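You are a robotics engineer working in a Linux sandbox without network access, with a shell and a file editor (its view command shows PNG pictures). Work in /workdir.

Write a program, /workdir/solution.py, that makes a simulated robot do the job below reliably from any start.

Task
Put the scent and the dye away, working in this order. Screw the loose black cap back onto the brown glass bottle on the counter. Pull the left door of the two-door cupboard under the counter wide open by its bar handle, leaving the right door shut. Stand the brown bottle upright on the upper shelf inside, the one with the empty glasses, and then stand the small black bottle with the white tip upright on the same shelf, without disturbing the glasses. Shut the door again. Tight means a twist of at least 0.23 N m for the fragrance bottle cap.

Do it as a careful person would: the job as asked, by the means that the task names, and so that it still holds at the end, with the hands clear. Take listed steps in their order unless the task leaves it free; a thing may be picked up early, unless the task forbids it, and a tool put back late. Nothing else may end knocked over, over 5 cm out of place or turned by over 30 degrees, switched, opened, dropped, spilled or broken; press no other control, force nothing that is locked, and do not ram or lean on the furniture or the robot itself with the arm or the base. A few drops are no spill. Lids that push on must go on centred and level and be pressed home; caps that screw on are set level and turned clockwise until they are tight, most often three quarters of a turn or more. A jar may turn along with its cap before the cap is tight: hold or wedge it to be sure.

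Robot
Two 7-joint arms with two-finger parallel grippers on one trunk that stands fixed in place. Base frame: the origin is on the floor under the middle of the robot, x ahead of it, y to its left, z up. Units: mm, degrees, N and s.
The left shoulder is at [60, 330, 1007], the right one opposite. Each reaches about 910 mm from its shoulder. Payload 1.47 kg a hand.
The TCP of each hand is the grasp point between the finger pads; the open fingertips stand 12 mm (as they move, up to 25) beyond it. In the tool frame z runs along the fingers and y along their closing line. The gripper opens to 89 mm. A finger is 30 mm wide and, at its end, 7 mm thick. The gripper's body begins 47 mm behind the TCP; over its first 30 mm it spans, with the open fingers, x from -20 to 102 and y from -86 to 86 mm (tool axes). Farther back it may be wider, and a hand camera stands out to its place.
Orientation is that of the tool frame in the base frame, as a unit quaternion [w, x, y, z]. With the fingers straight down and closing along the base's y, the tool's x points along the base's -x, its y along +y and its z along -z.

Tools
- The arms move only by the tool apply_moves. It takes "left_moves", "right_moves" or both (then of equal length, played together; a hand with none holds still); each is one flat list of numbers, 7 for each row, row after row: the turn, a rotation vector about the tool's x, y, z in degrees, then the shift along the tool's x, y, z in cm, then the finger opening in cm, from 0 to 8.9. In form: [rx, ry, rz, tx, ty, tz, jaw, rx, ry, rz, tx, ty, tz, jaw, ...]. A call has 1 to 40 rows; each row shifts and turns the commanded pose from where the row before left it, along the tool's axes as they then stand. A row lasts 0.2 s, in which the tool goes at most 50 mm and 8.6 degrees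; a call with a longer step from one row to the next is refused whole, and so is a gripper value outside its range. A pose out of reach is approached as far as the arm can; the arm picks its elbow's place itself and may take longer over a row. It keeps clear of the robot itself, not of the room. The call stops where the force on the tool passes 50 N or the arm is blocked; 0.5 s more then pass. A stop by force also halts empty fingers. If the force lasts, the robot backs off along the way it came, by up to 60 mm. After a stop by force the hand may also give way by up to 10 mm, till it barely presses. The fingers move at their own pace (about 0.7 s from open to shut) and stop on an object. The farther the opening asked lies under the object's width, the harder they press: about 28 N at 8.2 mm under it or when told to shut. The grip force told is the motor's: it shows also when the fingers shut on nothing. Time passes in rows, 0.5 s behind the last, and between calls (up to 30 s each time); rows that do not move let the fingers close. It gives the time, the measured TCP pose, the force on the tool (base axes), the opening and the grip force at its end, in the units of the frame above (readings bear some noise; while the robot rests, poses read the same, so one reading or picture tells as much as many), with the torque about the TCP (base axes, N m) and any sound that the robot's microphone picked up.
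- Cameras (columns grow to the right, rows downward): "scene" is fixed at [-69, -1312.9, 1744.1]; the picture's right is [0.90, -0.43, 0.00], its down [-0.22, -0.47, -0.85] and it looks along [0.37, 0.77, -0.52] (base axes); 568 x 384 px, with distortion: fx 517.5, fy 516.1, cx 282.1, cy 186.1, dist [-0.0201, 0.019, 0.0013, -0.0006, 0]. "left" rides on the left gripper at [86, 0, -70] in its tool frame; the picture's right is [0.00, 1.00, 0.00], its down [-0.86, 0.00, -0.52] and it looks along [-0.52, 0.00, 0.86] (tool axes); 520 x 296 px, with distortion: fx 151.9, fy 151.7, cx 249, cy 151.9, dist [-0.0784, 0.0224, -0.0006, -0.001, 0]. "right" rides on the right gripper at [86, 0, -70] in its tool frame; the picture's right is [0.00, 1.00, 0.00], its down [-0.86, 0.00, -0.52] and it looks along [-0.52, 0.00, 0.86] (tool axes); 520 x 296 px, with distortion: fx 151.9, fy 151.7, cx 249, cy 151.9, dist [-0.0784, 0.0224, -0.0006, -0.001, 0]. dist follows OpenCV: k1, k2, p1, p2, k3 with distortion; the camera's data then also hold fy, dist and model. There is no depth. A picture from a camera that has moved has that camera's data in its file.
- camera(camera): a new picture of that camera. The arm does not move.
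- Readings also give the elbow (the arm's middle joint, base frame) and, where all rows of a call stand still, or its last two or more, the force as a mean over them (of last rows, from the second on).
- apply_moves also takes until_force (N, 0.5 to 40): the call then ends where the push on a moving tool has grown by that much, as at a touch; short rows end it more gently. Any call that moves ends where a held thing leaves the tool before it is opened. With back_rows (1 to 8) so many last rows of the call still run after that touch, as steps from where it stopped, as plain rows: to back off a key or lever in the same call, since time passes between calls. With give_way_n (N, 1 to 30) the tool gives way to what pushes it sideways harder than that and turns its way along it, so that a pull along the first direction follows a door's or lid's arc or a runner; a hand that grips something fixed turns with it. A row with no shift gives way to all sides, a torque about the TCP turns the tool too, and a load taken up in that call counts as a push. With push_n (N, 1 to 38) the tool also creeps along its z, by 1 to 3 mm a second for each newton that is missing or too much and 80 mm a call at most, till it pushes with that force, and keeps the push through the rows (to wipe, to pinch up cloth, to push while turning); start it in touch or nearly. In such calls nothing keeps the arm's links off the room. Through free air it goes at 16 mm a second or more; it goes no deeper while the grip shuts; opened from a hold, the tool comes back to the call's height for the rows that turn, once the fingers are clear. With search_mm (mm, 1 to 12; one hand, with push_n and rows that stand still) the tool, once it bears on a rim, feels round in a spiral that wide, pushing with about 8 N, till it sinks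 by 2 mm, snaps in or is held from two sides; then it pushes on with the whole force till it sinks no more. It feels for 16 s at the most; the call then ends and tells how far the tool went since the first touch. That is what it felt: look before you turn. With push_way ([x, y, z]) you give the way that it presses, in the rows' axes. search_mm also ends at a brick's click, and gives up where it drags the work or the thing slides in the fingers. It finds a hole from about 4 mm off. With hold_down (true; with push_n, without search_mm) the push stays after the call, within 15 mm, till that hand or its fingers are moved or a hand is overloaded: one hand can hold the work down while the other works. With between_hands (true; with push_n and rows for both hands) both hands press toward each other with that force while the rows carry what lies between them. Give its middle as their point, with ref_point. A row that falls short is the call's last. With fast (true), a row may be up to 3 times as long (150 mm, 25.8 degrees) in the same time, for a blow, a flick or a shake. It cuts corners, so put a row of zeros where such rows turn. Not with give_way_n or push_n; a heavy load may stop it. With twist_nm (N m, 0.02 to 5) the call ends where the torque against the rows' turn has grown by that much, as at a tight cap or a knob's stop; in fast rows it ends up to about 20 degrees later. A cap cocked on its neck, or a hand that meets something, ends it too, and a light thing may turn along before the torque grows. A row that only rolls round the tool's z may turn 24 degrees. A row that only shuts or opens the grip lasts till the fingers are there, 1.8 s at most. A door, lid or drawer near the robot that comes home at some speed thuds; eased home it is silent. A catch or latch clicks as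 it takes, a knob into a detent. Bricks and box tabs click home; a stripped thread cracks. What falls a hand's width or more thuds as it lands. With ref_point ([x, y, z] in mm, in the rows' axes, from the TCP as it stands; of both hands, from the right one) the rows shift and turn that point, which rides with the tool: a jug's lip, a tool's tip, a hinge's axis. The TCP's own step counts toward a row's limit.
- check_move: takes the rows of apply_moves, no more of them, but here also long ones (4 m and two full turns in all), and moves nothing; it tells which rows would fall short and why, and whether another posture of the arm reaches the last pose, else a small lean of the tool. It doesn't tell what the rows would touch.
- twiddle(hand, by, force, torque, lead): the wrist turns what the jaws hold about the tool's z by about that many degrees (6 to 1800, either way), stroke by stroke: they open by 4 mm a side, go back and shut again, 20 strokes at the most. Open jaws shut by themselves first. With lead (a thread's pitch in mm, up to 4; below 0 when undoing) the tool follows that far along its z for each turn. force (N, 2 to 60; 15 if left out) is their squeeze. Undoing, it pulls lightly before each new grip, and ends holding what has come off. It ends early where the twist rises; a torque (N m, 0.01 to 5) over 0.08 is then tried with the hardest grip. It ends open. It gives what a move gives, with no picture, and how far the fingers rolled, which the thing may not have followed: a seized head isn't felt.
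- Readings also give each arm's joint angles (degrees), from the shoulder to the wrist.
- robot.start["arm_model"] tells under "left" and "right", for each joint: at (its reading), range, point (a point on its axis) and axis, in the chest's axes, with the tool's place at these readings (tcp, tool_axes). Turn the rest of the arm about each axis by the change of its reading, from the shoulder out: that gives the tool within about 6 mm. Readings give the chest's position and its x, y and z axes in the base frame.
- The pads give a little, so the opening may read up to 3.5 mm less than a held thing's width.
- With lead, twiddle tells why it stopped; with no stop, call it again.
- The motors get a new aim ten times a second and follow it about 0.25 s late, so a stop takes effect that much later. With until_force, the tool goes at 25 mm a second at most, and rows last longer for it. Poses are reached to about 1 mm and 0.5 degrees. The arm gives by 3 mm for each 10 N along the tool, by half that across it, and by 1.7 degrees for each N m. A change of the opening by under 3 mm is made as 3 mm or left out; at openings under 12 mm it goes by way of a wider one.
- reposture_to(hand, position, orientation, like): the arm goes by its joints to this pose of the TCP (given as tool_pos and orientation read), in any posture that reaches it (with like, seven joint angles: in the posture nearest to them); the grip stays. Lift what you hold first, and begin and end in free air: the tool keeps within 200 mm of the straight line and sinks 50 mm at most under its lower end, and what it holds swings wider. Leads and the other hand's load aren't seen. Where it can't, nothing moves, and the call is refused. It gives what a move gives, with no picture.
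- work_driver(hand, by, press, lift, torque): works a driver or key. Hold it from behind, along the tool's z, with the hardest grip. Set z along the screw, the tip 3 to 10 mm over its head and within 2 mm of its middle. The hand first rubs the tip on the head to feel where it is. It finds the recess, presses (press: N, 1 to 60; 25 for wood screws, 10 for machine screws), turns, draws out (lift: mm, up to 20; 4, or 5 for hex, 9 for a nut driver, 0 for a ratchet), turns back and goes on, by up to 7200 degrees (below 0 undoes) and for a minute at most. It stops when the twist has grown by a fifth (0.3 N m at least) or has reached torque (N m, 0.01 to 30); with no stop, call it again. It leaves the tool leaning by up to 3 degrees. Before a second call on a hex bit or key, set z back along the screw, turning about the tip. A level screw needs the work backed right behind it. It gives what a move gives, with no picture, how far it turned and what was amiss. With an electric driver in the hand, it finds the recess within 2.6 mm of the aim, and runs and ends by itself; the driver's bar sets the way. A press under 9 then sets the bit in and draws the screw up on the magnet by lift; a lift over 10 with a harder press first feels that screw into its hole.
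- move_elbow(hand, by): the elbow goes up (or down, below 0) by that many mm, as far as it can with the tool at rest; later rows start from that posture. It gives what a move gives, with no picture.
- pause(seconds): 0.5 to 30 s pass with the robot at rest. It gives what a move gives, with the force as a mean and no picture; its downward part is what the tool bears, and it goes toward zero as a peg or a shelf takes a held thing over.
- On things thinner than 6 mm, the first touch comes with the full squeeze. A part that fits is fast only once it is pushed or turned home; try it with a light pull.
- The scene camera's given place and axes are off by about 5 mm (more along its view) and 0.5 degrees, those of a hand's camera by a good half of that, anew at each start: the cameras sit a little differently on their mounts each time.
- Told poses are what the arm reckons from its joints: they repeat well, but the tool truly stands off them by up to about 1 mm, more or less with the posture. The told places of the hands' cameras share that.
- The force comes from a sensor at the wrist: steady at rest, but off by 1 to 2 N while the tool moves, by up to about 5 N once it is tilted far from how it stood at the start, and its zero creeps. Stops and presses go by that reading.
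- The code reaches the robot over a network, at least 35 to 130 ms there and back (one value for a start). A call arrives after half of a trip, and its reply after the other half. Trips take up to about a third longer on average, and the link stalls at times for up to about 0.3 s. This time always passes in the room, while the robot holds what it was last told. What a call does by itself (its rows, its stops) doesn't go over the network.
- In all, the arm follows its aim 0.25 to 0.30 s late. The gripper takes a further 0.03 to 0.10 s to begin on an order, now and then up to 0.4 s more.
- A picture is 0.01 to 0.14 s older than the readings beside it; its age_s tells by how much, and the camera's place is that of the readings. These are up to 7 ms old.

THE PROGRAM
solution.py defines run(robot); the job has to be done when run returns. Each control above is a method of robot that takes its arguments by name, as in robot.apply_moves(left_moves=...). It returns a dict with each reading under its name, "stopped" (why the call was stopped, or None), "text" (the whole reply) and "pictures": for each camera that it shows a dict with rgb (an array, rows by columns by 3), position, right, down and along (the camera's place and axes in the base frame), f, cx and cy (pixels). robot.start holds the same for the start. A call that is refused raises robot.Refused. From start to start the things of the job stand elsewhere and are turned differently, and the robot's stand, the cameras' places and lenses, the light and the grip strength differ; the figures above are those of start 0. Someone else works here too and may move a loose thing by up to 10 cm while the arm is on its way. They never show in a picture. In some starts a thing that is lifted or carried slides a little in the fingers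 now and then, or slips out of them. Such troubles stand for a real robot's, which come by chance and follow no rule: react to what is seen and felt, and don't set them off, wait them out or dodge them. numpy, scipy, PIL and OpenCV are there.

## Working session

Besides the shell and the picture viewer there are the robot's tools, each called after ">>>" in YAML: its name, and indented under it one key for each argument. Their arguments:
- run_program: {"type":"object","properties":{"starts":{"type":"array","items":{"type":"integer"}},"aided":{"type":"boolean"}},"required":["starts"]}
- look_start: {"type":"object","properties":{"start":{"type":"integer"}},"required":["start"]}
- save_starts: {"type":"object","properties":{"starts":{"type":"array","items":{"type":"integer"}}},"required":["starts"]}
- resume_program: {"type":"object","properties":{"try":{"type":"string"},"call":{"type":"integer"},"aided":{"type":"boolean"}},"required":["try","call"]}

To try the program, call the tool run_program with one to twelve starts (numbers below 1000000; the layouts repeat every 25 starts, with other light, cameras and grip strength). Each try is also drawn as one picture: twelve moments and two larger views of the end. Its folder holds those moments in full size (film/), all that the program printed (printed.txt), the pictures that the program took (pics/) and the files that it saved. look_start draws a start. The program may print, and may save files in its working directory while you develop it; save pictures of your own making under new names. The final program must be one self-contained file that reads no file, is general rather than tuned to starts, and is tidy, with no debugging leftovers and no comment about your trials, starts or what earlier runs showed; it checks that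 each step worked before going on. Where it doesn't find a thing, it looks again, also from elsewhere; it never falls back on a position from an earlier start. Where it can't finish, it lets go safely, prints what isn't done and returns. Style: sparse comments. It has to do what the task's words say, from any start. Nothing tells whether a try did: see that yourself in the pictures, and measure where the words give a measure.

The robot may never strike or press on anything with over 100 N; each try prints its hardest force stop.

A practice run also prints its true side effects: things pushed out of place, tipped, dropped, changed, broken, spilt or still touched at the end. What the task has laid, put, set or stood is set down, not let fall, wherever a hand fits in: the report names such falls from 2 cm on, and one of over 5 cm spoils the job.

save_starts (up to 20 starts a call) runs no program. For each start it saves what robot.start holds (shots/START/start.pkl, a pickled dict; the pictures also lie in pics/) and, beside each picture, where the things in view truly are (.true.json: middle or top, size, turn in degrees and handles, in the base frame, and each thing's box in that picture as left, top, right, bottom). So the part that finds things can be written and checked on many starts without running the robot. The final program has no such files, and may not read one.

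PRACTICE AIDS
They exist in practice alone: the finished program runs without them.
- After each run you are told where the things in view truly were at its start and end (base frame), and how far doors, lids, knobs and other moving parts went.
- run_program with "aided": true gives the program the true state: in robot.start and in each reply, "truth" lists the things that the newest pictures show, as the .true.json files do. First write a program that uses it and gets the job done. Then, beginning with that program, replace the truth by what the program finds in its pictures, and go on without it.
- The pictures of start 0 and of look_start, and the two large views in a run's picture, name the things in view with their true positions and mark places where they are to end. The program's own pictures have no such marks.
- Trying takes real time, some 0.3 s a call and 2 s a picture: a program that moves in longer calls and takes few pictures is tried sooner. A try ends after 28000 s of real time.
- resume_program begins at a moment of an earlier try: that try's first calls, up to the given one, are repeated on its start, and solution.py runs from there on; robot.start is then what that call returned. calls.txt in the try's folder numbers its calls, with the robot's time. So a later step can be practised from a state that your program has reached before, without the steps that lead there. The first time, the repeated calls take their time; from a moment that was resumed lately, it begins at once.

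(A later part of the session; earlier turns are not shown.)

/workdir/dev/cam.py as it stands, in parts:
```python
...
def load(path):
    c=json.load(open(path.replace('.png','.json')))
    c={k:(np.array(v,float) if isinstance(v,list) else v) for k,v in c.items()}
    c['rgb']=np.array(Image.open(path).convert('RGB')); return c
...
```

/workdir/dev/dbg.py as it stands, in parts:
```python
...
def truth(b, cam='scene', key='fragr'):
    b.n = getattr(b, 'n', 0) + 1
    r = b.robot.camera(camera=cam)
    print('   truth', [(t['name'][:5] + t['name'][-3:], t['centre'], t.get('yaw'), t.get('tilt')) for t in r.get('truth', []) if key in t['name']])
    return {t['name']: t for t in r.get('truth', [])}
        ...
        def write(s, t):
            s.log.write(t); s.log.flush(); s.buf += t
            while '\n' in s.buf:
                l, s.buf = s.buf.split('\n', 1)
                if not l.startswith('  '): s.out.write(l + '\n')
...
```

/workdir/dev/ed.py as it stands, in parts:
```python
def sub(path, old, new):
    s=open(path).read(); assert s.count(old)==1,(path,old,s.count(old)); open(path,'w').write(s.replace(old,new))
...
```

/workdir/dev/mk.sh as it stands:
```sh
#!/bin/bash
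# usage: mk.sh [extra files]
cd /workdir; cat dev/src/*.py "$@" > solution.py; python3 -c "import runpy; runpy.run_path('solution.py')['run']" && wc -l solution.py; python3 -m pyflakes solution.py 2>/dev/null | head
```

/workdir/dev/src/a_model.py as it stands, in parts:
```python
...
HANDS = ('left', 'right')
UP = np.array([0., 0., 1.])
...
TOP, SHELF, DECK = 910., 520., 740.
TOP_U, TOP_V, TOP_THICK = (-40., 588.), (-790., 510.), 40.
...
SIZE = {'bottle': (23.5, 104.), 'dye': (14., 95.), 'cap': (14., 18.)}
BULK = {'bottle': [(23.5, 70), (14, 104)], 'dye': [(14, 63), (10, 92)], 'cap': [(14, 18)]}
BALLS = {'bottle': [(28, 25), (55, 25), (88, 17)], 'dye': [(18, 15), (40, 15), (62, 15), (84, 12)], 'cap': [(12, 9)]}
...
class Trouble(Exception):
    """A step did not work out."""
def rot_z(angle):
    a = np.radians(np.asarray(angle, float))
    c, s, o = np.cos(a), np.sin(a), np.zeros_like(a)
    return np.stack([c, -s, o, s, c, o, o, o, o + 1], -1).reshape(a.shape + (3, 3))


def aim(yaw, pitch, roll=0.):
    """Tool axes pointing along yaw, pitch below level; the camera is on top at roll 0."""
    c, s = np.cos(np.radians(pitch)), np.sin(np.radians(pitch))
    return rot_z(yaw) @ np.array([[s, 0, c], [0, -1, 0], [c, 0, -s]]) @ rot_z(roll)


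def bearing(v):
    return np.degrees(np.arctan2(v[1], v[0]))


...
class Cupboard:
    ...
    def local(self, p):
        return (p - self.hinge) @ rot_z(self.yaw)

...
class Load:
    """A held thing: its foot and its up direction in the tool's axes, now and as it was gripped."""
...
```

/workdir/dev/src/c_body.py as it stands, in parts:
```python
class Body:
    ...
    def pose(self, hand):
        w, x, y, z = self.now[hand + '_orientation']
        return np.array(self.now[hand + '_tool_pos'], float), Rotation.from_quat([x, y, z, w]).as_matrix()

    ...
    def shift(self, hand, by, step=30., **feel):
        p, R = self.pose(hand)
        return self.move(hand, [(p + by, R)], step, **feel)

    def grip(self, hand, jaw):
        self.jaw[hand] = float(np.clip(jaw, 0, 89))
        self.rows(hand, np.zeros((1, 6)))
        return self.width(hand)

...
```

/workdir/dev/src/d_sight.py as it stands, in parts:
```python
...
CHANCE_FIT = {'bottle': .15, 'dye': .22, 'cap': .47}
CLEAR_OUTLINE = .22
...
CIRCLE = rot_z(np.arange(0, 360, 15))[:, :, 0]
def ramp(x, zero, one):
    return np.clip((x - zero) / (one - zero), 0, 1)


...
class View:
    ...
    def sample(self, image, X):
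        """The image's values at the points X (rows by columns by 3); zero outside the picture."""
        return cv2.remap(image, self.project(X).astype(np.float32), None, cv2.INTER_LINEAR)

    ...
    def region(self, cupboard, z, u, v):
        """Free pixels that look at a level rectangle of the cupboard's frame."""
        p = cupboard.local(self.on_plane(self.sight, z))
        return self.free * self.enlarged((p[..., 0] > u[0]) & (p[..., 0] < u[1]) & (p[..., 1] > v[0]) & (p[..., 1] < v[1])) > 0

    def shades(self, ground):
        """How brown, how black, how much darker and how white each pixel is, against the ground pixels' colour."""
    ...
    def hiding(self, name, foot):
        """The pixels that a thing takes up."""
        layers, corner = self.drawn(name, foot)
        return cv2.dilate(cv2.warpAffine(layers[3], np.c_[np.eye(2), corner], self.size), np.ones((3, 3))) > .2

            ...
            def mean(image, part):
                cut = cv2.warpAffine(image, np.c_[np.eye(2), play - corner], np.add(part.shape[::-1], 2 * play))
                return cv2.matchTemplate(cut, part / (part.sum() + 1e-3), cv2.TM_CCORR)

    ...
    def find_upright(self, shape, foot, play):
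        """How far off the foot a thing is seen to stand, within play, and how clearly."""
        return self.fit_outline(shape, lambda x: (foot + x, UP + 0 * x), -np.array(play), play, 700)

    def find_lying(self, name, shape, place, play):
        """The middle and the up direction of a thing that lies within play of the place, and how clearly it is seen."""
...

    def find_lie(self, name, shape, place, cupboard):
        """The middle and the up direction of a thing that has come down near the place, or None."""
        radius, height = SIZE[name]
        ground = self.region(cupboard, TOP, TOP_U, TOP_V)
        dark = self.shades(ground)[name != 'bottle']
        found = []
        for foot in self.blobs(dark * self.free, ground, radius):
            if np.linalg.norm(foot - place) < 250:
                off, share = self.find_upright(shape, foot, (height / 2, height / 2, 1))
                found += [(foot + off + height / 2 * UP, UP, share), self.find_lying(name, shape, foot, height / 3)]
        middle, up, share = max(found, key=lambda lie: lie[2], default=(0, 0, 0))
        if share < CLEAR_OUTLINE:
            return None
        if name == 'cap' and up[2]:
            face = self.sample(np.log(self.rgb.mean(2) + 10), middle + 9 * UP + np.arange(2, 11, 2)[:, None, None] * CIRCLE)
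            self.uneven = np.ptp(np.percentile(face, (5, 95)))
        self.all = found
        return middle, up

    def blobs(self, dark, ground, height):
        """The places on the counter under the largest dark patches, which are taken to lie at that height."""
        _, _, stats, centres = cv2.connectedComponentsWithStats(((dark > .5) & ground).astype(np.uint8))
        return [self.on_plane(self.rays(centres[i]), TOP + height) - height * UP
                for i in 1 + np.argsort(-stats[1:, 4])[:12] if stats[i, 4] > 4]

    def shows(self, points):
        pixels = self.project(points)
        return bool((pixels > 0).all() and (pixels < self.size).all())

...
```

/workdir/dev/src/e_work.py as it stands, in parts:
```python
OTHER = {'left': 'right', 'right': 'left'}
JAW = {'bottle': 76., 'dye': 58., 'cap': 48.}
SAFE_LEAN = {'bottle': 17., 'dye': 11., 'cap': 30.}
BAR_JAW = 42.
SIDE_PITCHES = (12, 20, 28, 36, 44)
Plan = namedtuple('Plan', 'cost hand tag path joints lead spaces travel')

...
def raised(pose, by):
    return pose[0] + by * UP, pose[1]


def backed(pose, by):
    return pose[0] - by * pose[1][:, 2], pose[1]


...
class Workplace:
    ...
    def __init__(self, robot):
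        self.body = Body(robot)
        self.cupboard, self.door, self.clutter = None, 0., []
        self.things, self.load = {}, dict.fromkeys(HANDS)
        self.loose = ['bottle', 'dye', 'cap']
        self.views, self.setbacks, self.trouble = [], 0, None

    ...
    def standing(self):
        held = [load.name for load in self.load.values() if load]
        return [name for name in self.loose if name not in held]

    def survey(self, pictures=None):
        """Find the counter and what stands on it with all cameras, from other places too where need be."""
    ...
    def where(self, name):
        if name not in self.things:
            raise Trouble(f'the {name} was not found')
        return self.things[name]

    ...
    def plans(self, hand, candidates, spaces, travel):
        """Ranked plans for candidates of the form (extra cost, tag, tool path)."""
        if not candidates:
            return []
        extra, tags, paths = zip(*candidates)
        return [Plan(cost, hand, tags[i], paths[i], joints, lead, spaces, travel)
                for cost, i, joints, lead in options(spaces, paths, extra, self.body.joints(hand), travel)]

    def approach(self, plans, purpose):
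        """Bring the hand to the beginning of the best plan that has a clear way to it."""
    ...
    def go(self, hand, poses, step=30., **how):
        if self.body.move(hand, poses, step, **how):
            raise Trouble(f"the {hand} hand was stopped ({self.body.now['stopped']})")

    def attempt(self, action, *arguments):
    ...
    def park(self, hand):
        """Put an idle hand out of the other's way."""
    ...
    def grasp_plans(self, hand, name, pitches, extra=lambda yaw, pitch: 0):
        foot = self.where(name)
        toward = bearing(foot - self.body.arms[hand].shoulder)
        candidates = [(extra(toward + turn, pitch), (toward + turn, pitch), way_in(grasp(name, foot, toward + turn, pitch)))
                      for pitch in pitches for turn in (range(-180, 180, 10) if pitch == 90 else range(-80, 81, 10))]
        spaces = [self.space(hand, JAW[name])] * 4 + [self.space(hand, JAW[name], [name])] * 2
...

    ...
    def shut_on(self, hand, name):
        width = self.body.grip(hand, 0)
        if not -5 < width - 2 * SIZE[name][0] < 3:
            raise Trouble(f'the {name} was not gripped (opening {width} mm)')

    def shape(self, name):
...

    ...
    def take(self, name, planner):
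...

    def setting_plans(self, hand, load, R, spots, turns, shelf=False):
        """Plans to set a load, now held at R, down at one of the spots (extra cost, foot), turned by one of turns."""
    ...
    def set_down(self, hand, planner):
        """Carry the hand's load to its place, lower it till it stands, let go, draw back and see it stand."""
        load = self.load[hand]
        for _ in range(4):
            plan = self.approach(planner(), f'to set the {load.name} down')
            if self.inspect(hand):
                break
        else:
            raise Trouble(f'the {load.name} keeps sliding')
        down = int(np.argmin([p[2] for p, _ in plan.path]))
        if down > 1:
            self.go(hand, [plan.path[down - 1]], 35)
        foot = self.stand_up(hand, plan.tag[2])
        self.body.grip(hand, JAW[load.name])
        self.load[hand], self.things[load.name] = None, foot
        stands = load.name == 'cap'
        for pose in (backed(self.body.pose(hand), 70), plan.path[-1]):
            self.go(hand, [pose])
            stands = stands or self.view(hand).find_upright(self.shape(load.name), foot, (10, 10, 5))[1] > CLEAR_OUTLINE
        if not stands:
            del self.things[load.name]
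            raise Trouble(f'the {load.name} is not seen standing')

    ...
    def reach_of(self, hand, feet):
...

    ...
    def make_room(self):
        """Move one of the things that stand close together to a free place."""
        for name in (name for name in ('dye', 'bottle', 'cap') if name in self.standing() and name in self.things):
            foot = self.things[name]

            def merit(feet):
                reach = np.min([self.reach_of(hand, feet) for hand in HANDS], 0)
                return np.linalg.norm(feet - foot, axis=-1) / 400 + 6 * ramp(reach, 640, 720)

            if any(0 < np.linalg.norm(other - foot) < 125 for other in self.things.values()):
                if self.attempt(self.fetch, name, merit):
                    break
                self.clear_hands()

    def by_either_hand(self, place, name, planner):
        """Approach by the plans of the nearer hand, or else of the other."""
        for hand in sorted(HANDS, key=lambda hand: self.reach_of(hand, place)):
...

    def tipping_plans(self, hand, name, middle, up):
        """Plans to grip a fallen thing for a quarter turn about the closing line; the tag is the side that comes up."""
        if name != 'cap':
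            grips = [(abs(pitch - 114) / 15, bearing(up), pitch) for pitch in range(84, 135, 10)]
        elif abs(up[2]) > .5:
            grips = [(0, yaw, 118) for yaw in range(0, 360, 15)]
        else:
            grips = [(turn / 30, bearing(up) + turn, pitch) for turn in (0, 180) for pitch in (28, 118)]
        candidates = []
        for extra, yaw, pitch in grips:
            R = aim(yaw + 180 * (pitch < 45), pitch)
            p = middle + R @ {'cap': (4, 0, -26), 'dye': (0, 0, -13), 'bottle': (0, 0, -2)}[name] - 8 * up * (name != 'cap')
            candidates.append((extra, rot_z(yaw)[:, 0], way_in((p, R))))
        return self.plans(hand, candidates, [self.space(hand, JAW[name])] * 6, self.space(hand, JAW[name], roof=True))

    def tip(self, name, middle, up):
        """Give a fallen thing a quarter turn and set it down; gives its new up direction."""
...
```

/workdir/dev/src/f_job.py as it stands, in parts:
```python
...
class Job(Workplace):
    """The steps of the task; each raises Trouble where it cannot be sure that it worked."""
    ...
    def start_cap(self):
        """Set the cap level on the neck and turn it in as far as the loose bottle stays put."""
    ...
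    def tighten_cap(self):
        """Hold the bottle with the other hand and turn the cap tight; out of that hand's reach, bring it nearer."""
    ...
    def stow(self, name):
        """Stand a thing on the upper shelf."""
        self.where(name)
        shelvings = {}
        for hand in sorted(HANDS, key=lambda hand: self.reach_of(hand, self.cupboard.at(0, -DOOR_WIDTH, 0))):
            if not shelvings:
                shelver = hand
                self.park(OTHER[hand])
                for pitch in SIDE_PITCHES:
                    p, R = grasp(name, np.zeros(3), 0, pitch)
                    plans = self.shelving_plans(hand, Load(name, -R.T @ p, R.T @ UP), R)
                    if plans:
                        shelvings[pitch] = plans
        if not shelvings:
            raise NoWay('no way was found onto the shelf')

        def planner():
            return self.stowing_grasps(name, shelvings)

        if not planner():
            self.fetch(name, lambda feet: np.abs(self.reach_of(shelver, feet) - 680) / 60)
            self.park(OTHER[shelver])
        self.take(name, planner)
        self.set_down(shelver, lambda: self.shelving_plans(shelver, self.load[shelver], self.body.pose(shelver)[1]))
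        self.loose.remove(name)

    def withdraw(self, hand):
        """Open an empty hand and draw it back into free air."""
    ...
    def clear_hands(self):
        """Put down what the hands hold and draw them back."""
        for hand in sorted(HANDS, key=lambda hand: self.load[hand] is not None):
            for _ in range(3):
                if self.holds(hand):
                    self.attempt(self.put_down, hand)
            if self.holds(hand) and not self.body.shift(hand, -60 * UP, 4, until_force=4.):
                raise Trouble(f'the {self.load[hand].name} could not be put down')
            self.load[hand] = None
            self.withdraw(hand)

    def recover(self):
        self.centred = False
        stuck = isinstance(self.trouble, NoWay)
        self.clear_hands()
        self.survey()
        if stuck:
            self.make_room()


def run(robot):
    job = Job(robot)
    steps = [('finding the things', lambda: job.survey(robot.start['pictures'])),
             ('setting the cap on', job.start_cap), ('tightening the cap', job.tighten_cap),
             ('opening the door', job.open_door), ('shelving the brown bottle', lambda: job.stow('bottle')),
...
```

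```bash
cd /workdir; cat > /tmp/e.py <<'E'
exec(open('dev/ed.py').read())
s=open(D).read(); a=s.index('    def find_lie('); b=s.index('    def blobs(')
s=s[:a]+'''    def find_lie(self, name, shape, place, cupboard):
        """The middle and the up direction of a thing that has come down near the place, or None."""
        radius, height = SIZE[name]
        ground = self.region(cupboard, TOP, TOP_U, TOP_V)
        lies = []
        for foot in self.blobs(self.shades(ground)[name != 'bottle'] * self.free, ground, radius):
            if np.linalg.norm((foot - place)[:2]) < 250:
                off, share = self.find_upright(shape, foot, (height / 2, height / 2, 1))
                lies += [(foot + off + height / 2 * UP, UP, share), self.find_lying(name, shape, foot, height / 3)]
        lies = [lie for lie in lies if lie[2] > CHANCE_FIT[name] / 2 + CLEAR_OUTLINE]
        if not lies:
            return None
        middle, up, _ = max(lies, key=lambda lie: lie[2] - np.linalg.norm((lie[0] - place)[:2]) / 1000)
        if name == 'cap' and up[2]:
            face = self.sample(np.log(self.rgb.mean(2) + 10), middle + 9 * UP + np.arange(2, 11, 2)[:, None, None] * CIRCLE)
            if np.ptp(np.percentile(face, (5, 95))) > .5:  # its top is even, its hollow is not
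                up = -UP
        return middle, up

'''+s[b:]
open(D,'w').write(s)
s=open(E).read(); a=s.index('    def tipping_plans(')
s=s[:a]+'''    def see_lie(self, name, place):
        """Look down on a thing that may have fallen near the place; gives its middle and up direction, or None."""
        def planner(hand):
            space = self.space(hand, JAW[name], roof=True)
            axes = [(pitch, aim(yaw, pitch)) for pitch in (59, 45, 30) for yaw in range(0, 360, 15)]
            return self.plans(hand, [(3 - pitch / 20, None, [(np.r_[place[:2], TOP] + R @ OVERLOOK, R)]) for pitch, R in axes],
                              [space], space)

        for _ in range(3):
            view = self.view(self.by_either_hand(place, name, planner).hand)
            for other, foot in self.things.items():
                if view.shows(foot):
                    view.free *= ~view.hiding(other, foot)
            lie = view.find_lie(name, self.shape(name), place, self.cupboard)
            if lie is None or np.linalg.norm((lie[0] - place)[:2]) < 30:
                break
            place = lie[0]
        return lie

'''+s[a:]+'''
    def right(self, name):
        """Find a thing that may have fallen, and turn it till it stands upright."""
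        places, expected = [place for place in (self.things.pop(name, None), self.left_at.get(name)) if place is not None], None
        for _ in range(7):
            middle, up = next(filter(None, (self.see_lie(name, place) for place in places)), (None, None))
            if middle is None:
                raise Trouble(f'the {name} was not found')
            self.left_at[name] = middle
            if up[2] > .5:
                self.things[name] = np.r_[middle[:2], TOP]
                return
            if name == 'cap' and not up[2]:  # its two ends look alike from above
                up = up * np.sign(up @ (-middle if expected is None else expected))
            expected = self.tip(name, middle, up)
            places = [self.things.pop(name)]
        raise Trouble(f'the {name} could not be stood up')
'''
open(E,'w').write(s)
sub(E,"BAR_JAW = 42.\n","BAR_JAW = 42.\nOVERLOOK = np.array([60., 0., -170.])  # the TCP from a point in the middle of the hand camera's picture\n")
sub(E,"        self.loose = ['bottle', 'dye', 'cap']\n","        self.loose, self.left_at, self.handled = ['bottle', 'dye', 'cap'], {}, None\n")
sub(E,'''        width = self.body.grip(hand, 0)
        if not -5''','''        self.handled, width = name, self.body.grip(hand, 0)
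        if not -5''')
sub(E,"'dye': (0, 0, -13)","'dye': (0, 0, -16)")
sub(E,'''        if not stands:
            del self.things[load.name]
''','''        if not stands:
            self.left_at[load.name] = self.things.pop(load.name)
''')
sub(F,'''                raise Trouble(f'the {self.load[hand].name} could not be put down')
            self.load[hand] = None
            self.withdraw(hand)
''','''                raise Trouble(f'the {self.load[hand].name} could not be put down')
            load, (p, R), self.load[hand] = self.load[hand], self.body.pose(hand), None
            self.withdraw(hand)
            if load:
                self.left_at[load.name] = p + R @ load.foot
                self.see_shelved(hand, load.name)

    def see_shelved(self, hand, name):
        """Count a thing as put away that left the fingers just over the shelf and stands there."""
        foot = self.left_at[name]
        if foot[2] < SHELF + 50 and self.cupboard.local(foot)[0] > 50:
            foot = np.r_[foot[:2], SHELF]
            off, share = self.view(hand).find_upright(name, foot, (30, 30, 3))
            if share > CLEAR_OUTLINE + .1:
                self.things[name] = foot + off
                self.loose.remove(name)
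''')
sub(F,'''        self.clear_hands()
        self.survey()
        if stuck:
''','''        self.left_at.update(self.things)
        self.clear_hands()
        self.survey()
        for name in self.standing():
            if name in self.left_at and (name not in self.things or name == self.handled and not stuck):
                self.right(name)
        if stuck:
''')
sub(F,'''        """Stand a thing on the upper shelf."""
        self.where(name)
''','''        """Stand a thing on the upper shelf."""
        if name not in self.loose:
            return
        self.where(name)
''')
E
python3 /tmp/e.py; cat dev/ed.py; python3 - <<'E'
import numpy as np
a=np.array([-.517,0,.856]); print(-(np.array([86,0,-70])+280*a))
E
```

```text
def sub(path, old, new):
    s=open(path).read(); assert s.count(old)==1,(path,old,s.count(old)); open(path,'w').write(s.replace(old,new))
A,B,C,D,E,F=['dev/src/'+n for n in ('a_model.py','b_plan.py','c_body.py','d_sight.py','e_work.py','f_job.py')]
[  58.76   -0.   -169.68]
```

```bash
cd /workdir; cat > /tmp/e.py <<'E'
exec(open('dev/ed.py').read())
sub(F,'''        self.left_at.update(self.things)
        self.clear_hands()
''','''        self.clear_hands()
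        self.left_at.update(self.things)
''')
E
python3 /tmp/e.py; cat > dev/x_tip.py <<'E'

_lie = Job.see_lie
def _lie2(self, name, place):
    r = _lie(self, name, place); print('   lie', name, r); return r
Job.see_lie = _lie2
def lay(job, name):
    b = job.body
    hand = min(HANDS, key=lambda h: job.reach_of(h, job.things[name])); job.park(OTHER[hand])
    job.take(name, lambda: job.grasp_plans(hand, name, (28,)))
    p, R = b.pose(hand); real = job.load[hand]
    fake = -rot_z(bearing(R[:, 2]))[:, 0]
    mid = p + R @ (real.foot + 47 * real.up)
    SIZE['x'], BULK['x'], BALLS['x'], JAW['x'], SAFE_LEAN['x'] = SIZE[name], BULK[name], [(14, 12)], JAW[name], 30
    job.load[hand] = L = Load('x', R.T @ (mid - SIZE[name][0] * fake - p), R.T @ fake)
    job.go(hand, [raised((p, R), 30)])
    spots = job.spots('x', lambda feet: 3 * ramp(job.reach_of(hand, feet), 540, 680) + 3 * ramp(job.cupboard.local(feet)[:, 0], 80, 20))
    plan = job.approach(job.setting_plans(hand, L, b.pose(hand)[1], spots, range(-180, 180, 20)), 'lay')
    b.shift(hand, -45 * UP, 4, until_force=4.); b.grip(hand, JAW[name]); job.load[hand] = None
    job.go(hand, [backed(b.pose(hand), 70), plan.path[-1]])
    job.left_at[name] = plan.tag
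def _run(robot):
    job = Job(robot); job.survey(robot.start['pictures']); b = job.body
    middle, up = job.see_lie('cap', job.things.pop('cap'))
    new = job.tip('cap', middle, -UP)
    middle, up = job.see_lie('cap', job.things.pop('cap'))
    job.tip('cap', middle, up * np.sign(up @ new))
    print('--- inverted?'); truth(b, 'scene'); 
    job.trouble = Trouble('x')
    print('recovered', job.attempt(job.recover)); truth(b, 'left'); truth(b, 'right')
    name = 'dye'
    lay(job, name); truth(b, 'scene', 'dye')
    print('recovered', job.attempt(job.recover)); truth(b, 'scene', 'dye')
    job.start_cap(); job.tighten_cap()
    lay(job, 'bottle'); truth(b, 'scene')
    print('recovered', job.attempt(job.recover)); truth(b, 'scene')
E
dev/mk.sh dev/dbg.py dev/x_tip.py
```

```text
2092 solution.py
```

>>> run_program:
  starts: [2,14,7,21]
  aided: true

```text
start 2: the program crashed; ended at 55 s after 19 calls; force stops 0; side effects: oil lemon/cap tipped; picture: runs/040_start2/film.png
truly, at the start (base frame, mm): lemon fragrance bottle middle [565.0, 49.0, 960.0], turned 38.0 degrees; left wax counter cupboard door middle [582.0, 36.0, 510.0], turned to 0.0 degrees (shut 0.0, open 94.0); dye bottle middle [717.0, 80.0, 954.0], turned -90.0 degrees; fragrance bottle cap middle [660.0, -170.0, 919.0], turned -90.0 degrees
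truly, at the end (base frame, mm): lemon fragrance bottle middle [565.0, 49.0, 960.0], turned 38.0 degrees; left wax counter cupboard door middle [582.0, 36.0, 510.0], turned to 0.0 degrees (shut 0.0, open 94.0); dye bottle middle [717.0, 80.0, 954.0], turned -90.0 degrees; fragrance bottle cap middle [568.0, -271.0, 919.0], turned 49.0 degrees; dropper cap middle [717.0, 80.0, 989.0], turned -90.0 degrees; decoration mould middle [950.0, -274.0, 921.0], turned -78.0 degrees; candle wick middle [937.0, 34.0, 973.0], turned 30.0 degrees
truly, parts that move: left wax counter cupboard door turns from 0 (shut) to 94 (open) degrees: 0 at the start, 0 to 0 on the way, 0 at the end; right wax counter cupboard door turns from 0 (shut) to 94 (open) degrees: 0 at the start, 0 to 0 on the way, 0 at the end
Traceback (most recent call last):
  File "solution.py", line 2053, in run
    _run(robot)
    ~~~~^^^^^^^
  File "solution.py", line 2083, in _run
    job.tip('cap', middle, up * np.sign(up @ new))
    ~~~~~~~^^^^^^^^^^^^^^^^^^^^^^^^^^^^^^^^^^^^^^^
  File "solution.py", line 1456, in tip
    self.put_on_counter(hand, lambda feet: np.linalg.norm(feet - middle, axis=-1) / 400
    ~~~~~~~~~~~~~~~~~~~^^^^^^^^^^^^^^^^^^^^^^^^^^^^^^^^^^^^^^^^^^^^^^^^^^^^^^^^^^^^^^^^
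  File "solution.py", line 1354, in put_on_counter
    self.set_down(hand, lambda: self.setting_plans(hand, load, R, spots, turns))
    ~~~~~~~~~~~~~^^^^^^^^^^^^^^^^^^^^^^^^^^^^^^^^^^^^^^^^^^^^^^^^^^^^^^^^^^^^^^^
  File "solution.py", line 1290, in set_down
    plan = self.approach(planner(), f'to set the {load.name} down')
  File "solution.py", line 2022, in _approach2
    p = _approach(self, plans, purpose)
  File "solution.py", line 1141, in approach
    self.go(plan.hand, thinned([self.body.pose(plan.hand)] + plan.lead), 45)
    ~~~~~~~^^^^^^^^^^^^^^^^^^^^^^^^^^^^^^^^^^^^^^^^^^^^^^^^^^^^^^^^^^^^^^^^^
  File "solution.py", line 1163, in go
    raise Trouble(f"the {hand} hand was stopped ({self.body.now['stopped']})")
<run_path>.Trouble: the right hand was stopped (stopped in row 20 (right hand): the held thing left the tool; the commanded pose is now the measured one)

start 14: the program crashed; ended at 138 s after 64 calls; force stops 0; side effects: dye red is still touched; picture: runs/040_start14/film.png
truly, at the start (base frame, mm): lemon fragrance bottle middle [909.0, 134.0, 960.0], turned 141.0 degrees; left wax counter cupboard door middle [632.0, -14.0, 510.0], turned to 0.0 degrees (shut 0.0, open 94.0); dye bottle middle [710.0, 130.0, 954.0], turned -90.0 degrees
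truly, at the end (base frame, mm): lemon fragrance bottle middle [909.0, 134.0, 960.0], turned 141.0 degrees; left wax counter cupboard door middle [632.0, -14.0, 510.0], turned to 0.0 degrees (shut 0.0, open 94.0); dye bottle middle [711.0, 130.0, 1009.0], turned -90.0 degrees; dropper cap middle [711.0, 130.0, 1043.0], turned -90.0 degrees; candle wick middle [987.0, -16.0, 973.0], turned 30.0 degrees; candle wick middle [1002.0, 2.0, 973.0], turned -10.0 degrees; wick tin middle [1003.0, -14.0, 940.0], turned -90.0 degrees; candle wick middle [1003.0, -30.0, 973.0], turned -90.0 degrees; candle wick middle [1019.0, -14.0, 973.0], turned -50.0 degrees; soy wax slab middle [903.0, 456.0, 964.0], turned -93.0 degrees; soy wax slab middle [903.0, 456.0, 928.0], turned -82.0 degrees; top wax counter drawer middle [831.0, 424.0, 779.0], slid to 0.0 (shut 0.0, open 475.0); decoration mould middle [943.0, -224.0, 921.0], turned -78.0 degrees
truly, parts that move: left wax counter cupboard door turns from 0 (shut) to 94 (open) degrees: 0 at the start, 0 to 0 on the way, 0 at the end; right wax counter cupboard door turns from 0 (shut) to 94 (open) degrees: 0 at the start, 0 to 0 on the way, 0 at the end; top wax counter drawer slides from 0 (shut) to 475 (open) mm: 0 at the start, 0 to 0 on the way, 0 at the end; second wax counter drawer slides from 0 (shut) to 475 (open) mm: 0 at the start, 0 to 0 on the way, 0 at the end
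--- inverted?
recovered True
Traceback (most recent call last):
  File "solution.py", line 2053, in run
    _run(robot)
    ~~~~^^^^^^^
  File "solution.py", line 2088, in _run
    lay(job, name); truth(b, 'scene', 'dye')
    ~~~^^^^^^^^^^^
  File "solution.py", line 2074, in lay
    plan = job.approach(job.setting_plans(hand, L, b.pose(hand)[1], spots, range(-180, 180, 20)), 'lay')
  File "solution.py", line 2022, in _approach2
    p = _approach(self, plans, purpose)
  File "solution.py", line 1152, in approach
    raise NoWay(f'no way was found {purpose}')
<run_path>.NoWay: no way was found lay

start 7: the program crashed; ended at 130 s after 64 calls; force stops 0; side effects: dye red is still touched; picture: runs/040_start7/film.png
truly, at the start (base frame, mm): lemon fragrance bottle middle [801.0, 54.0, 960.0], turned 74.0 degrees; left wax counter cupboard door middle [532.0, -14.0, 510.0], turned to 0.0 degrees (shut 0.0, open 94.0); dye bottle middle [610.0, 131.0, 954.0], turned -90.0 degrees; dropper cap middle [610.0, 131.0, 989.0], turned -90.0 degrees; fragrance bottle cap middle [610.0, -220.0, 919.0], turned -90.0 degrees
truly, at the end (base frame, mm): lemon fragrance bottle middle [801.0, 54.0, 960.0], turned 74.0 degrees; left wax counter cupboard door middle [532.0, -14.0, 510.0], turned to 0.0 degrees (shut 0.0, open 94.0); dye bottle middle [610.0, 131.0, 1009.0], turned -90.0 degrees; dropper cap middle [610.0, 131.0, 1044.0], turned -90.0 degrees; fragrance bottle cap middle [559.0, -160.0, 919.0], turned 45.0 degrees; candle wick middle [887.0, -16.0, 973.0], turned 30.0 degrees; candle wick middle [902.0, 2.0, 973.0], turned -10.0 degrees; wick tin middle [903.0, -14.0, 940.0], turned -90.0 degrees; candle wick middle [903.0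, -30.0, 973.0], turned -90.0 degrees; candle wick middle [919.0, -14.0, 973.0], turned -50.0 degrees; soy wax slab middle [803.0, 456.0, 964.0], turned -93.0 degrees; soy wax slab middle [803.0, 456.0, 928.0], turned -82.0 degrees; top wax counter drawer middle [731.0, 424.0, 779.0], slid to 0.0 (shut 0.0, open 475.0); decoration mould middle [843.0, -223.0, 921.0], turned -78.0 degrees
truly, parts that move: left wax counter cupboard door turns from 0 (shut) to 94 (open) degrees: 0 at the start, 0 to 0 on the way, 0 at the end; top wax counter drawer slides from 0 (shut) to 475 (open) mm: 0 at the start, 0 to 0 on the way, 0 at the end; second wax counter drawer slides from 0 (shut) to 475 (open) mm: 0 at the start, 0 to 0 on the way, 0 at the end
--- inverted?
recovered True
Traceback (most recent call last):
  File "solution.py", line 2053, in run
    _run(robot)
    ~~~~^^^^^^^
  File "solution.py", line 2088, in _run
    lay(job, name); truth(b, 'scene', 'dye')
    ~~~^^^^^^^^^^^
  File "solution.py", line 2074, in lay
    plan = job.approach(job.setting_plans(hand, L, b.pose(hand)[1], spots, range(-180, 180, 20)), 'lay')
  File "solution.py", line 2022, in _approach2
    p = _approach(self, plans, purpose)
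  File "solution.py", line 1152, in approach
    raise NoWay(f'no way was found {purpose}')
<run_path>.NoWay: no way was found lay

start 21: the program crashed; ended at 24 s after 8 calls; force stops 0; side effects: oil lemon/cap tipped; picture: runs/040_start21/film.png
truly, at the start (base frame, mm): lemon fragrance bottle middle [647.0, 126.0, 960.0], turned -133.0 degrees; left wax counter cupboard door middle [582.0, 136.0, 510.0], turned to 0.0 degrees (shut 0.0, open 94.0); dye bottle middle [709.0, 180.0, 954.0], turned -90.0 degrees
truly, at the end (base frame, mm): lemon fragrance bottle middle [647.0, 126.0, 960.0], turned -133.0 degrees; left wax counter cupboard door middle [582.0, 136.0, 510.0], turned to 0.0 degrees (shut 0.0, open 94.0); dye bottle middle [709.0, 180.0, 954.0], turned -90.0 degrees; fragrance bottle cap middle [705.0, -36.0, 919.0], turned 12.0 degrees; dropper cap middle [709.0, 180.0, 989.0], turned -90.0 degrees; decoration mould middle [942.0, -174.0, 921.0], turned -78.0 degrees; candle wick middle [937.0, 134.0, 973.0], turned 30.0 degrees; candle wick middle [953.0, 120.0, 973.0], turned -90.0 degrees; wick tin middle [953.0, 136.0, 940.0], turned -90.0 degrees; candle wick middle [952.0, 152.0, 973.0], turned -10.0 degrees; candle wick middle [969.0, 136.0, 973.0], turned -50.0 degrees
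truly, parts that move: left wax counter cupboard door turns from 0 (shut) to 94 (open) degrees: 0 at the start, 0 to 0 on the way, 0 at the end
Traceback (most recent call last):
  File "solution.py", line 2053, in run
    _run(robot)
    ~~~~^^^^^^^
  File "solution.py", line 2081, in _run
    new = job.tip('cap', middle, -UP)
  File "solution.py", line 1456, in tip
    self.put_on_counter(hand, lambda feet: np.linalg.norm(feet - middle, axis=-1) / 400
    ~~~~~~~~~~~~~~~~~~~^^^^^^^^^^^^^^^^^^^^^^^^^^^^^^^^^^^^^^^^^^^^^^^^^^^^^^^^^^^^^^^^
  File "solution.py", line 1354, in put_on_counter
    self.set_down(hand, lambda: self.setting_plans(hand, load, R, spots, turns))
    ~~~~~~~~~~~~~^^^^^^^^^^^^^^^^^^^^^^^^^^^^^^^^^^^^^^^^^^^^^^^^^^^^^^^^^^^^^^^
  File "solution.py", line 1290, in set_down
    plan = self.approach(planner(), f'to set the {load.name} down')
  File "solution.py", line 2022, in _approach2
    p = _approach(self, plans, purpose)
  File "solution.py", line 1141, in approach
    self.go(plan.hand, thinned([self.body.pose(plan.hand)] + plan.lead), 45)
    ~~~~~~~^^^^^^^^^^^^^^^^^^^^^^^^^^^^^^^^^^^^^^^^^^^^^^^^^^^^^^^^^^^^^^^^^
  File "solution.py", line 1163, in go
    raise Trouble(f"the {hand} hand was stopped ({self.body.now['stopped']})")
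<run_path>.Trouble: the right hand was stopped (stopped in row 1 (right hand): the held thing left the tool; the commanded pose is now the measured one)
```

```bash
cd /workdir; for s in 2 21 14 7; do echo == $s; grep -v '   fit' runs/040_start$s/log.txt | cut -c1-210 | head -$((s==14||s==7?0:45)); done; for s in 14 7; do grep -v '   fit\|   #' runs/040_start$s/log.txt | cut -c1-170 | head -48; done
```

```text
== 2
    true 0 B[565, 49, 960]/0 D[717, 80, 954]/0 C[660, -170, 919]/0
   survey (array([573.3, 225.4,   0. ]), -0.2) {'bottle': [556.1, 41.9], 'dye': [717.6, 72.7], 'cap': [657.2, -173.4]}
   #1 t4.8 apply_ l10  p[310.1, 370.2, 1246.9] F[-0.1, -0.3, 0.2] T[0.06, -0.02, 0.01] w88.8/0 
  > left to park the left hand n293 cost 0.3 lead True tag  q [  24.  -33.  -16.   97.  -10.  115. -124.] dev 0.3
   #2 t11.7 apply_ r28  p[632.3, -199.0, 1086.9] F[-0.3, 0.1, 0.3] T[-0.05, -0.02, -0.01] w47.5/0 
  > right to the cap n260 cost 0.4 lead True tag  q [ 45.   3. -39. 104.  27.  51. -51.] dev 3.4
    true r B[565, 49, 960]/0 D[717, 80, 954]/0 C[660, -170, 919]/0
   lie cap (array([ 662.3, -167.5,  920. ]), array([0., 0., 1.]))
   #4 t20.1 apply_ r26  p[615.0, -139.9, 1074.8] F[-0.3, -0.1, -0.3] T[0.01, -0.06, 0.03] w47.5/0 
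  > right to the cap n246 cost 1.0 lead True tag [-1.  0.  0.] q [  52.    9.  -27.   97.  -21.   60. -117.] dev 1.7
   #5 t22.1 apply_ r7  p[648.7, -159.5, 941.6] F[-0.2, -0.2, -0.1] T[0.02, -0.05, 0.03] w47.5/0 
   #6 t23.1 apply_ r1  p[649.1, -160.3, 942.0] F[-0.3, 0.3, 0.3] T[-0.02, -0.04, 0.0] w28.5/28 
   #7 t24.3 apply_ r3  p[649.1, -159.8, 966.0] F[-0.2, -0.1, -0.4] T[0.0, -0.04, 0.01] w28.5/28 
   #8 t30.8 apply_ r24  p[591.4, -266.0, 962.4] F[-0.3, 0.3, 0.4] T[-0.11, -0.01, -0.03] w28.5/28 
  > right to set the cap down n226 cost 2.0 lead True tag [ 592. -245.  910.] q [   4.   26.  -24.  101.   66.   93. -131.] dev 0.6
   #9 t33.0 apply_ r11 {'until_force': 4.0} p[591.4, -266.3, 938.2] F[0.6, 0.2, 0.8] T[-0.06, 0.01, 0.03] w28.5/28 stopped in row 8 (right hand): the force on the tool changed by as muc
   #10 t34.0 apply_ r1  p[591.3, -266.3, 938.1] F[0.1, 0.3, 0.4] T[-0.12, 0.01, 0.02] w48.0/0 
   #11 t35.2 apply_ r3  p[590.5, -328.2, 970.5] F[0.2, 0.4, 0.3] T[-0.11, 0.01, 0.02] w48.0/0 
   #12 t36.6 apply_ r4  p[592.8, -338.0, 1075.5] F[0.2, 0.2, 0.2] T[-0.08, 0.02, 0.03] w48.0/0 
   #13 t39.4 apply_ r6  p[600.8, -279.2, 1086.5] F[0.4, -0.1, -0.3] T[0.0, 0.06, 0.04] w48.0/0 
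  > right to the cap n279 cost 0.3 lead True tag  q [  10.   23.  -24.   72.   37.  101. -116.] dev 2.5
    true r B[565, 49, 960]/0 D[717, 80, 954]/0 C[589, -242, 924]/90
   lie cap (array([ 586.8, -239.7,  924. ]), array([0., 1., 0.]))
   #15 t44.3 apply_ r12  p[586.9, -186.2, 1075.4] F[0.0, -0.4, -0.1] T[0.05, 0.0, -0.02] w48.0/0 
  > right to the cap n81 cost 0.8 lead True tag [0. 1. 0.] q [ 47.  26. -30.  71. -14.  96. -71.] dev 2.3
   #16 t46.2 apply_ r7  p[587.3, -223.9, 944.4] F[-0.1, 0.0, 0.0] T[0.0, -0.01, 0.0] w48.0/0 
   #17 t47.4 apply_ r1  p[587.4, -223.9, 944.5] F[-0.1, 0.0, -0.1] T[-0.01, -0.02, 0.0] w28.5/28 
   #18 t48.6 apply_ r3  p[587.3, -224.0, 969.1] F[-0.3, -0.1, -0.3] T[0.0, -0.04, 0.01] w27.5/28 
   #19 t55.0 apply_ r28  p[577.5, -231.0, 961.5] F[-0.2, 0.3, -0.2] T[-0.03, -0.03, -0.02] w0.0/22 stopped in row 20 (right hand): the held thing left the tool; the comm
== 21
    true 0 B[647, 126, 960]/0 D[709, 180, 954]/0
   survey (array([573.1, 320.8,   0. ]), -0.2) {'bottle': [658.7, 117.6], 'dye': [707.4, 172.7], 'cap': [660.7, -73.4]}
   #1 t4.4 apply_ l7  p[309.8, 370.0, 1247.3] F[0.0, -0.4, -0.1] T[0.06, 0.0, -0.01] w88.9/0 
  > left to park the left hand n303 cost 0.2 lead True tag  q [  45.  -38.  -25.   96.  -17.  118. -123.] dev 0.7
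   #2 t10.4 apply_ r24  p[651.5, -108.4, 1087.2] F[0.2, 0.0, -0.3] T[0.02, 0.02, 0.02] w48.2/0 
  > right to the cap n262 cost 0.4 lead True tag  q [ 21.  19. -12.  81.  34.  70. -74.] dev 1.9
    true r B[647, 126, 960]/0 D[709, 180, 954]/0 C[660, -70, 919]/0
   lie cap (array([659.2, -71.9, 918.2]), array([0., 0., 1.]))
   #4 t17.7 apply_ r20  p[612.4, -44.6, 1074.8] F[0.3, 0.1, 0.0] T[0.0, 0.04, -0.02] w48.2/0 
  > right to the cap n242 cost 1.1 lead True tag [-1.  0.  0.] q [  42.   19.   -8.   82.  -25.   69. -108.] dev 1.6
   #5 t19.7 apply_ r7  p[646.2, -65.2, 938.9] F[0.9, -0.1, 0.4] T[0.03, 0.13, -0.02] w48.2/0 
   #6 t20.8 apply_ r1  p[645.5, -64.5, 939.3] F[0.2, -0.2, 0.3] T[0.03, 0.02, 0.02] w28.4/28 
   #7 t22.1 apply_ r3  p[645.5, -64.9, 963.4] F[0.2, -0.1, 0.0] T[0.02, 0.02, 0.01] w24.5/2 
   #8 t23.9 apply_ r22  p[645.3, -66.1, 963.4] F[0.4, -0.1, 0.0] T[0.0, 0.06, -0.01] w0.0/21 stopped in row 1 (right hand): the held thing left the tool; the comma
== 14
== 7
    true 0 B[909, 134, 960]/0 D[710, 130, 954]/0
   survey (array([625.8, 178.4,   0. ]), 0.2) {'bottle': [917.3, 131.9], 'dye': [713.1, 129.5], 'cap': [711.5, -220.8]}
  > left to park the left hand n294 cost 0.2 lead True tag  q [  38.  -36.  -23.   96.  -15.  117. -127.] dev 0.5
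  > right to the cap n260 cost 0.4 lead True tag  q [ 37.  10. -35.  98.  26.  48. -39.] dev 3.2
    true r B[909, 134, 960]/0 D[710, 130, 954]/0 C[710, -220, 919]/0
   lie cap (array([ 705.6, -220. ,  919. ]), array([0., 0., 1.]))
  > right to the cap n239 cost 1.1 lead True tag [-1.  1.  0.] q [  41.   21.  -24.   81.  -18.   68. -111.] dev 1.1
  > right to set the cap down n209 cost 2.9 lead True tag [ 647. -272.  910.] q [ -10.   35.   -9.   84.   62.   93. -125.] dev 0.9
  > right to the cap n279 cost 0.3 lead True tag  q [  -1.   26.  -13.   67.   36.   94. -103.] dev 0.9
    true r B[909, 134, 960]/0 D[710, 130, 954]/0 C[647, -271, 924]/90
   lie cap (array([ 644.3, -274.2,  924. ]), array([-0.,  1.,  0.]))
  > right to the cap n86 cost 0.9 lead True tag [-0.  1.  0.] q [ 32.  36. -20.  54. -16.  99. -76.] dev 2.0
  > right to set the cap down n331 cost 2.8 lead True tag [ 632. -292.  910.] q [   7.    6.  -19.  128.   91.   49. -125.] dev 0.8
--- inverted?
   truth [('lemontle', [909.0, 134.0, 960.0], 141.0, 0), ('fragrcap', [632.0, -292.0, 919.0], 91.0, 180)]
    true s B[909, 134, 960]/0 D[710, 130, 954]/0 C[632, -292, 919]/180
    true l B[909, 134, 960]/0 D[710, 130, 954]/0 C[632, -292, 919]/180
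    true r B[909, 134, 960]/0 D[710, 130, 954]/0 C[632, -292, 919]/180
   survey (array([625.8, 178.4,   0. ]), 0.2) {'bottle': [907.9, 135.3], 'dye': [708.6, 130.1], 'cap': [628.4, -293.1]}
  > right to the cap n281 cost 0.3 lead True tag  q [  2.  -3.  -9. 109.  28.  57. -64.] dev 0.3
    true r B[909, 134, 960]/0 D[710, 130, 954]/0 C[632, -292, 919]/180
   lie cap (array([ 628.4, -293.5,  919.9]), array([-0., -0., -1.]))
  > right to the cap n250 cost 0.9 lead True tag [-1.  1.  0.] q [  14.   -0.    3.  106.  -28.   63. -107.] dev 0.5
  > right to set the cap down n209 cost 2.7 lead True tag [ 632. -292.  910.] q [ -23.   33.    4.   87.   54.   89. -124.] dev 1.5
  > right to the cap n280 cost 0.3 lead True tag  q [ -15.   23.    3.   71.   29.   92. -102.] dev 0.4
    true r B[909, 134, 960]/0 D[710, 130, 954]/0 C[632, -292, 924]/90
   lie cap (array([ 630.2, -295.3,  924. ]), array([-0.,  1.,  0.]))
  > right to the cap n79 cost 0.8 lead True tag [-0.  1.  0.] q [ 20.  28.   0.  65. -27.  97. -72.] dev 0.5
  > right to set the cap down n326 cost 2.7 lead True tag [ 632. -312.  910.] q [ 26.   7.  -8. 126. -85.  51. 125.] dev 1.7
  > right to the cap n281 cost 0.3 lead True tag  q [ 25.  -0. -11. 105. -30.  61.  71.] dev 0.4
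    true r B[909, 134, 960]/0 D[710, 130, 954]/0 C[631, -310, 919]/0
   lie cap (array([ 629.2, -306.1,  919.9]), array([0., 0., 1.]))
recovered True
   truth [('lemontle', [909.0, 134.0, 960.0], 141.0, 0), ('fragrcap', [631.0, -310.0, 919.0], 179.0, 0)]
   truth [('lemontle', [909.0, 134.0, 960.0], 141.0, 0), ('fragrcap', [631.0, -310.0, 919.0], 179.0, 0)]
  > right to park the right hand n333 cost 0.3 lead True tag  q [ 17. -32. -13.  97.  -8. 115.  92.] dev 1.1
  > left to the dye n251 cost 1.0 lead True tag [-57.  28.] q [  40.   11.  -44.  108.   81.   56. -104.] dev 3.6
    true l B[909, 134, 960]/0 D[710, 130, 954]/0
   look 56 dye {'bottle': [907.9, 135.3], 'dye': [710.4, 131.0], 'cap': [629.2, -306.1]}
    true l B[909, 134, 960]/0 D[710, 130, 954]/0
   look 58 dye {'bottle': [907.9, 135.3], 'dye': [711.4, 130.5], 'cap': [629.2, -306.1]}
    true l B[909, 134, 960]/0 D[711, 130, 954]/0 C[631, -310, 919]/0
    true l B[909, 134, 960]/0 D[711, 131, 979]/0
    true 0 B[801, 54, 960]/0 D[610, 131, 954]/0 C[610, -220, 919]/0
   survey (array([523.8, 169.8,   0. ]), -0.1) {'bottle': [806.2, 51.8], 'dye': [611.2, 128.8], 'cap': [608.6, -223.4]}
  > left to park the left hand n293 cost 0.3 lead True tag  q [  33.  -35.  -20.   97.  -13.  116. -130.] dev 0.4
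  > right to the cap n264 cost 0.4 lead True tag  q [ 45.  -2. -46. 107.  29.  62. -72.] dev 3.2
    true r B[801, 54, 960]/0 D[610, 131, 954]/0 C[610, -220, 919]/0
   lie cap (array([ 610.8, -220.9,  920. ]), array([0., 0., 1.]))
  > right to the cap n248 cost 1.0 lead True tag [-0.  1.  0.] q [ 57.  12. -33.  91. -22.  77. -91.] dev 2.5
  > right to set the cap down n224 cost 1.6 lead True tag [ 588. -220.  910.] q [  12.   25.  -29.  103.   68.   92. -131.] dev 0.3
  > right to the cap n281 cost 0.3 lead True tag  q [  16.   22.  -29.   74.   38.  100. -115.] dev 1.6
    true r B[801, 54, 960]/0 D[610, 131, 954]/0 C[585, -217, 924]/90
   lie cap (array([ 585.5, -217.4,  924. ]), array([ 0., -1.,  0.]))
  > right to the cap n101 cost 0.8 lead True tag [-0.  1.  0.] q [ 52.  29. -34.  68. -11.  97. -72.] dev 1.5
  > right to set the cap down n308 cost 1.9 lead True tag [ 559. -200.  910.] q [ 63.  -3. -29. 138. -87.  53. 126.] dev 4.2
--- inverted?
   truth [('lemontle', [801.0, 54.0, 960.0], 74.0, 0), ('fragrcap', [559.0, -199.0, 919.0], -18.0, 180)]
    true s B[801, 54, 960]/0 D[610, 131, 954]/0 C[559, -199, 919]/180
    true l B[801, 54, 960]/0 D[610, 131, 954]/0 C[559, -199, 919]/180
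    true r B[801, 54, 960]/0 D[610, 131, 954]/0 C[559, -199, 919]/180
   survey (array([523.8, 169.8,   0. ]), -0.1) {'bottle': [807.2, 56.7], 'dye': [610.6, 127.2], 'cap': [558.4, -200.0]}
  > right to the cap n287 cost 0.4 lead True tag  q [ 64. -14. -32. 117. -39.  64.  76.] dev 1.6
    true r B[801, 54, 960]/0 D[610, 131, 954]/0 C[559, -199, 919]/180
   lie cap (array([ 560.4, -200.8,  919.8]), array([-0., -0., -1.]))
  > right to the cap n253 cost 1.1 lead True tag [-0. -1.  0.] q [ 57.  -8. -56. 109.  22.  69.  99.] dev 0.5
  > right to set the cap down n242 cost 1.5 lead True tag [ 559. -200.  910.] q [ 83.  21. -48. 115. -50.  69. 123.] dev 5.2
  > right to the cap n284 cost 0.3 lead True tag  q [ 83.   6. -54.  98. -27.  79.  95.] dev 1.1
    true r B[801, 54, 960]/0 D[610, 131, 954]/0 C[567, -196, 924]/89
   lie cap (array([ 567.5, -197.4,  924. ]), array([ 0.5, -0.9,  0. ]))
  > right to the cap n61 cost 1.0 lead True tag [ 1. -1.  0.] q [ 27.  32. -47.  65.  44. 111.  49.] dev 2.0
  > right to set the cap down n317 cost 1.9 lead True tag [ 559. -160.  910.] q [ 92.   2. -54. 133. -82.  55. 127.] dev 6.9
  > right to the cap n285 cost 0.3 lead True tag  q [101. -30. -57. 118. -55.  70.  75.] dev 0.6
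    true r B[801, 54, 960]/0 D[610, 131, 954]/0 C[559, -160, 919]/0
   lie cap (array([ 560.3, -161.3,  919.9]), array([0., 0., 1.]))
recovered True
   truth [('lemontle', [801.0, 54.0, 960.0], 74.0, 0), ('fragrcap', [559.0, -160.0, 919.0], 45.0, 0)]
   truth [('lemontle', [801.0, 54.0, 960.0], 74.0, 0), ('fragrcap', [559.0, -160.0, 919.0], 45.0, 0)]
  > right to park the right hand n335 cost 0.4 lead True tag  q [ 67. -45. -30.  95. -25. 124. 120.] dev 0.8
  > left to the dye n247 cost 1.0 lead True tag [-70.  28.] q [  35.   -0.  -40.  118.   70.   65. -109.] dev 1.7
    true l B[801, 54, 960]/0 D[610, 131, 954]/0 C[559, -160, 919]/0
   look 56 dye {'bottle': [807.2, 56.7], 'dye': [610.4, 133.4], 'cap': [560.3, -161.3]}
    true l B[801, 54, 960]/0 D[610, 131, 954]/0 C[559, -160, 919]/0
   look 58 dye {'bottle': [807.2, 56.7], 'dye': [610.1, 131.7], 'cap': [560.3, -161.3]}
    true l B[801, 54, 960]/0 D[610, 131, 954]/0 C[559, -160, 919]/0
    true l B[801, 54, 960]/0 D[611, 131, 979]/0 C[559, -160, 919]/0
```

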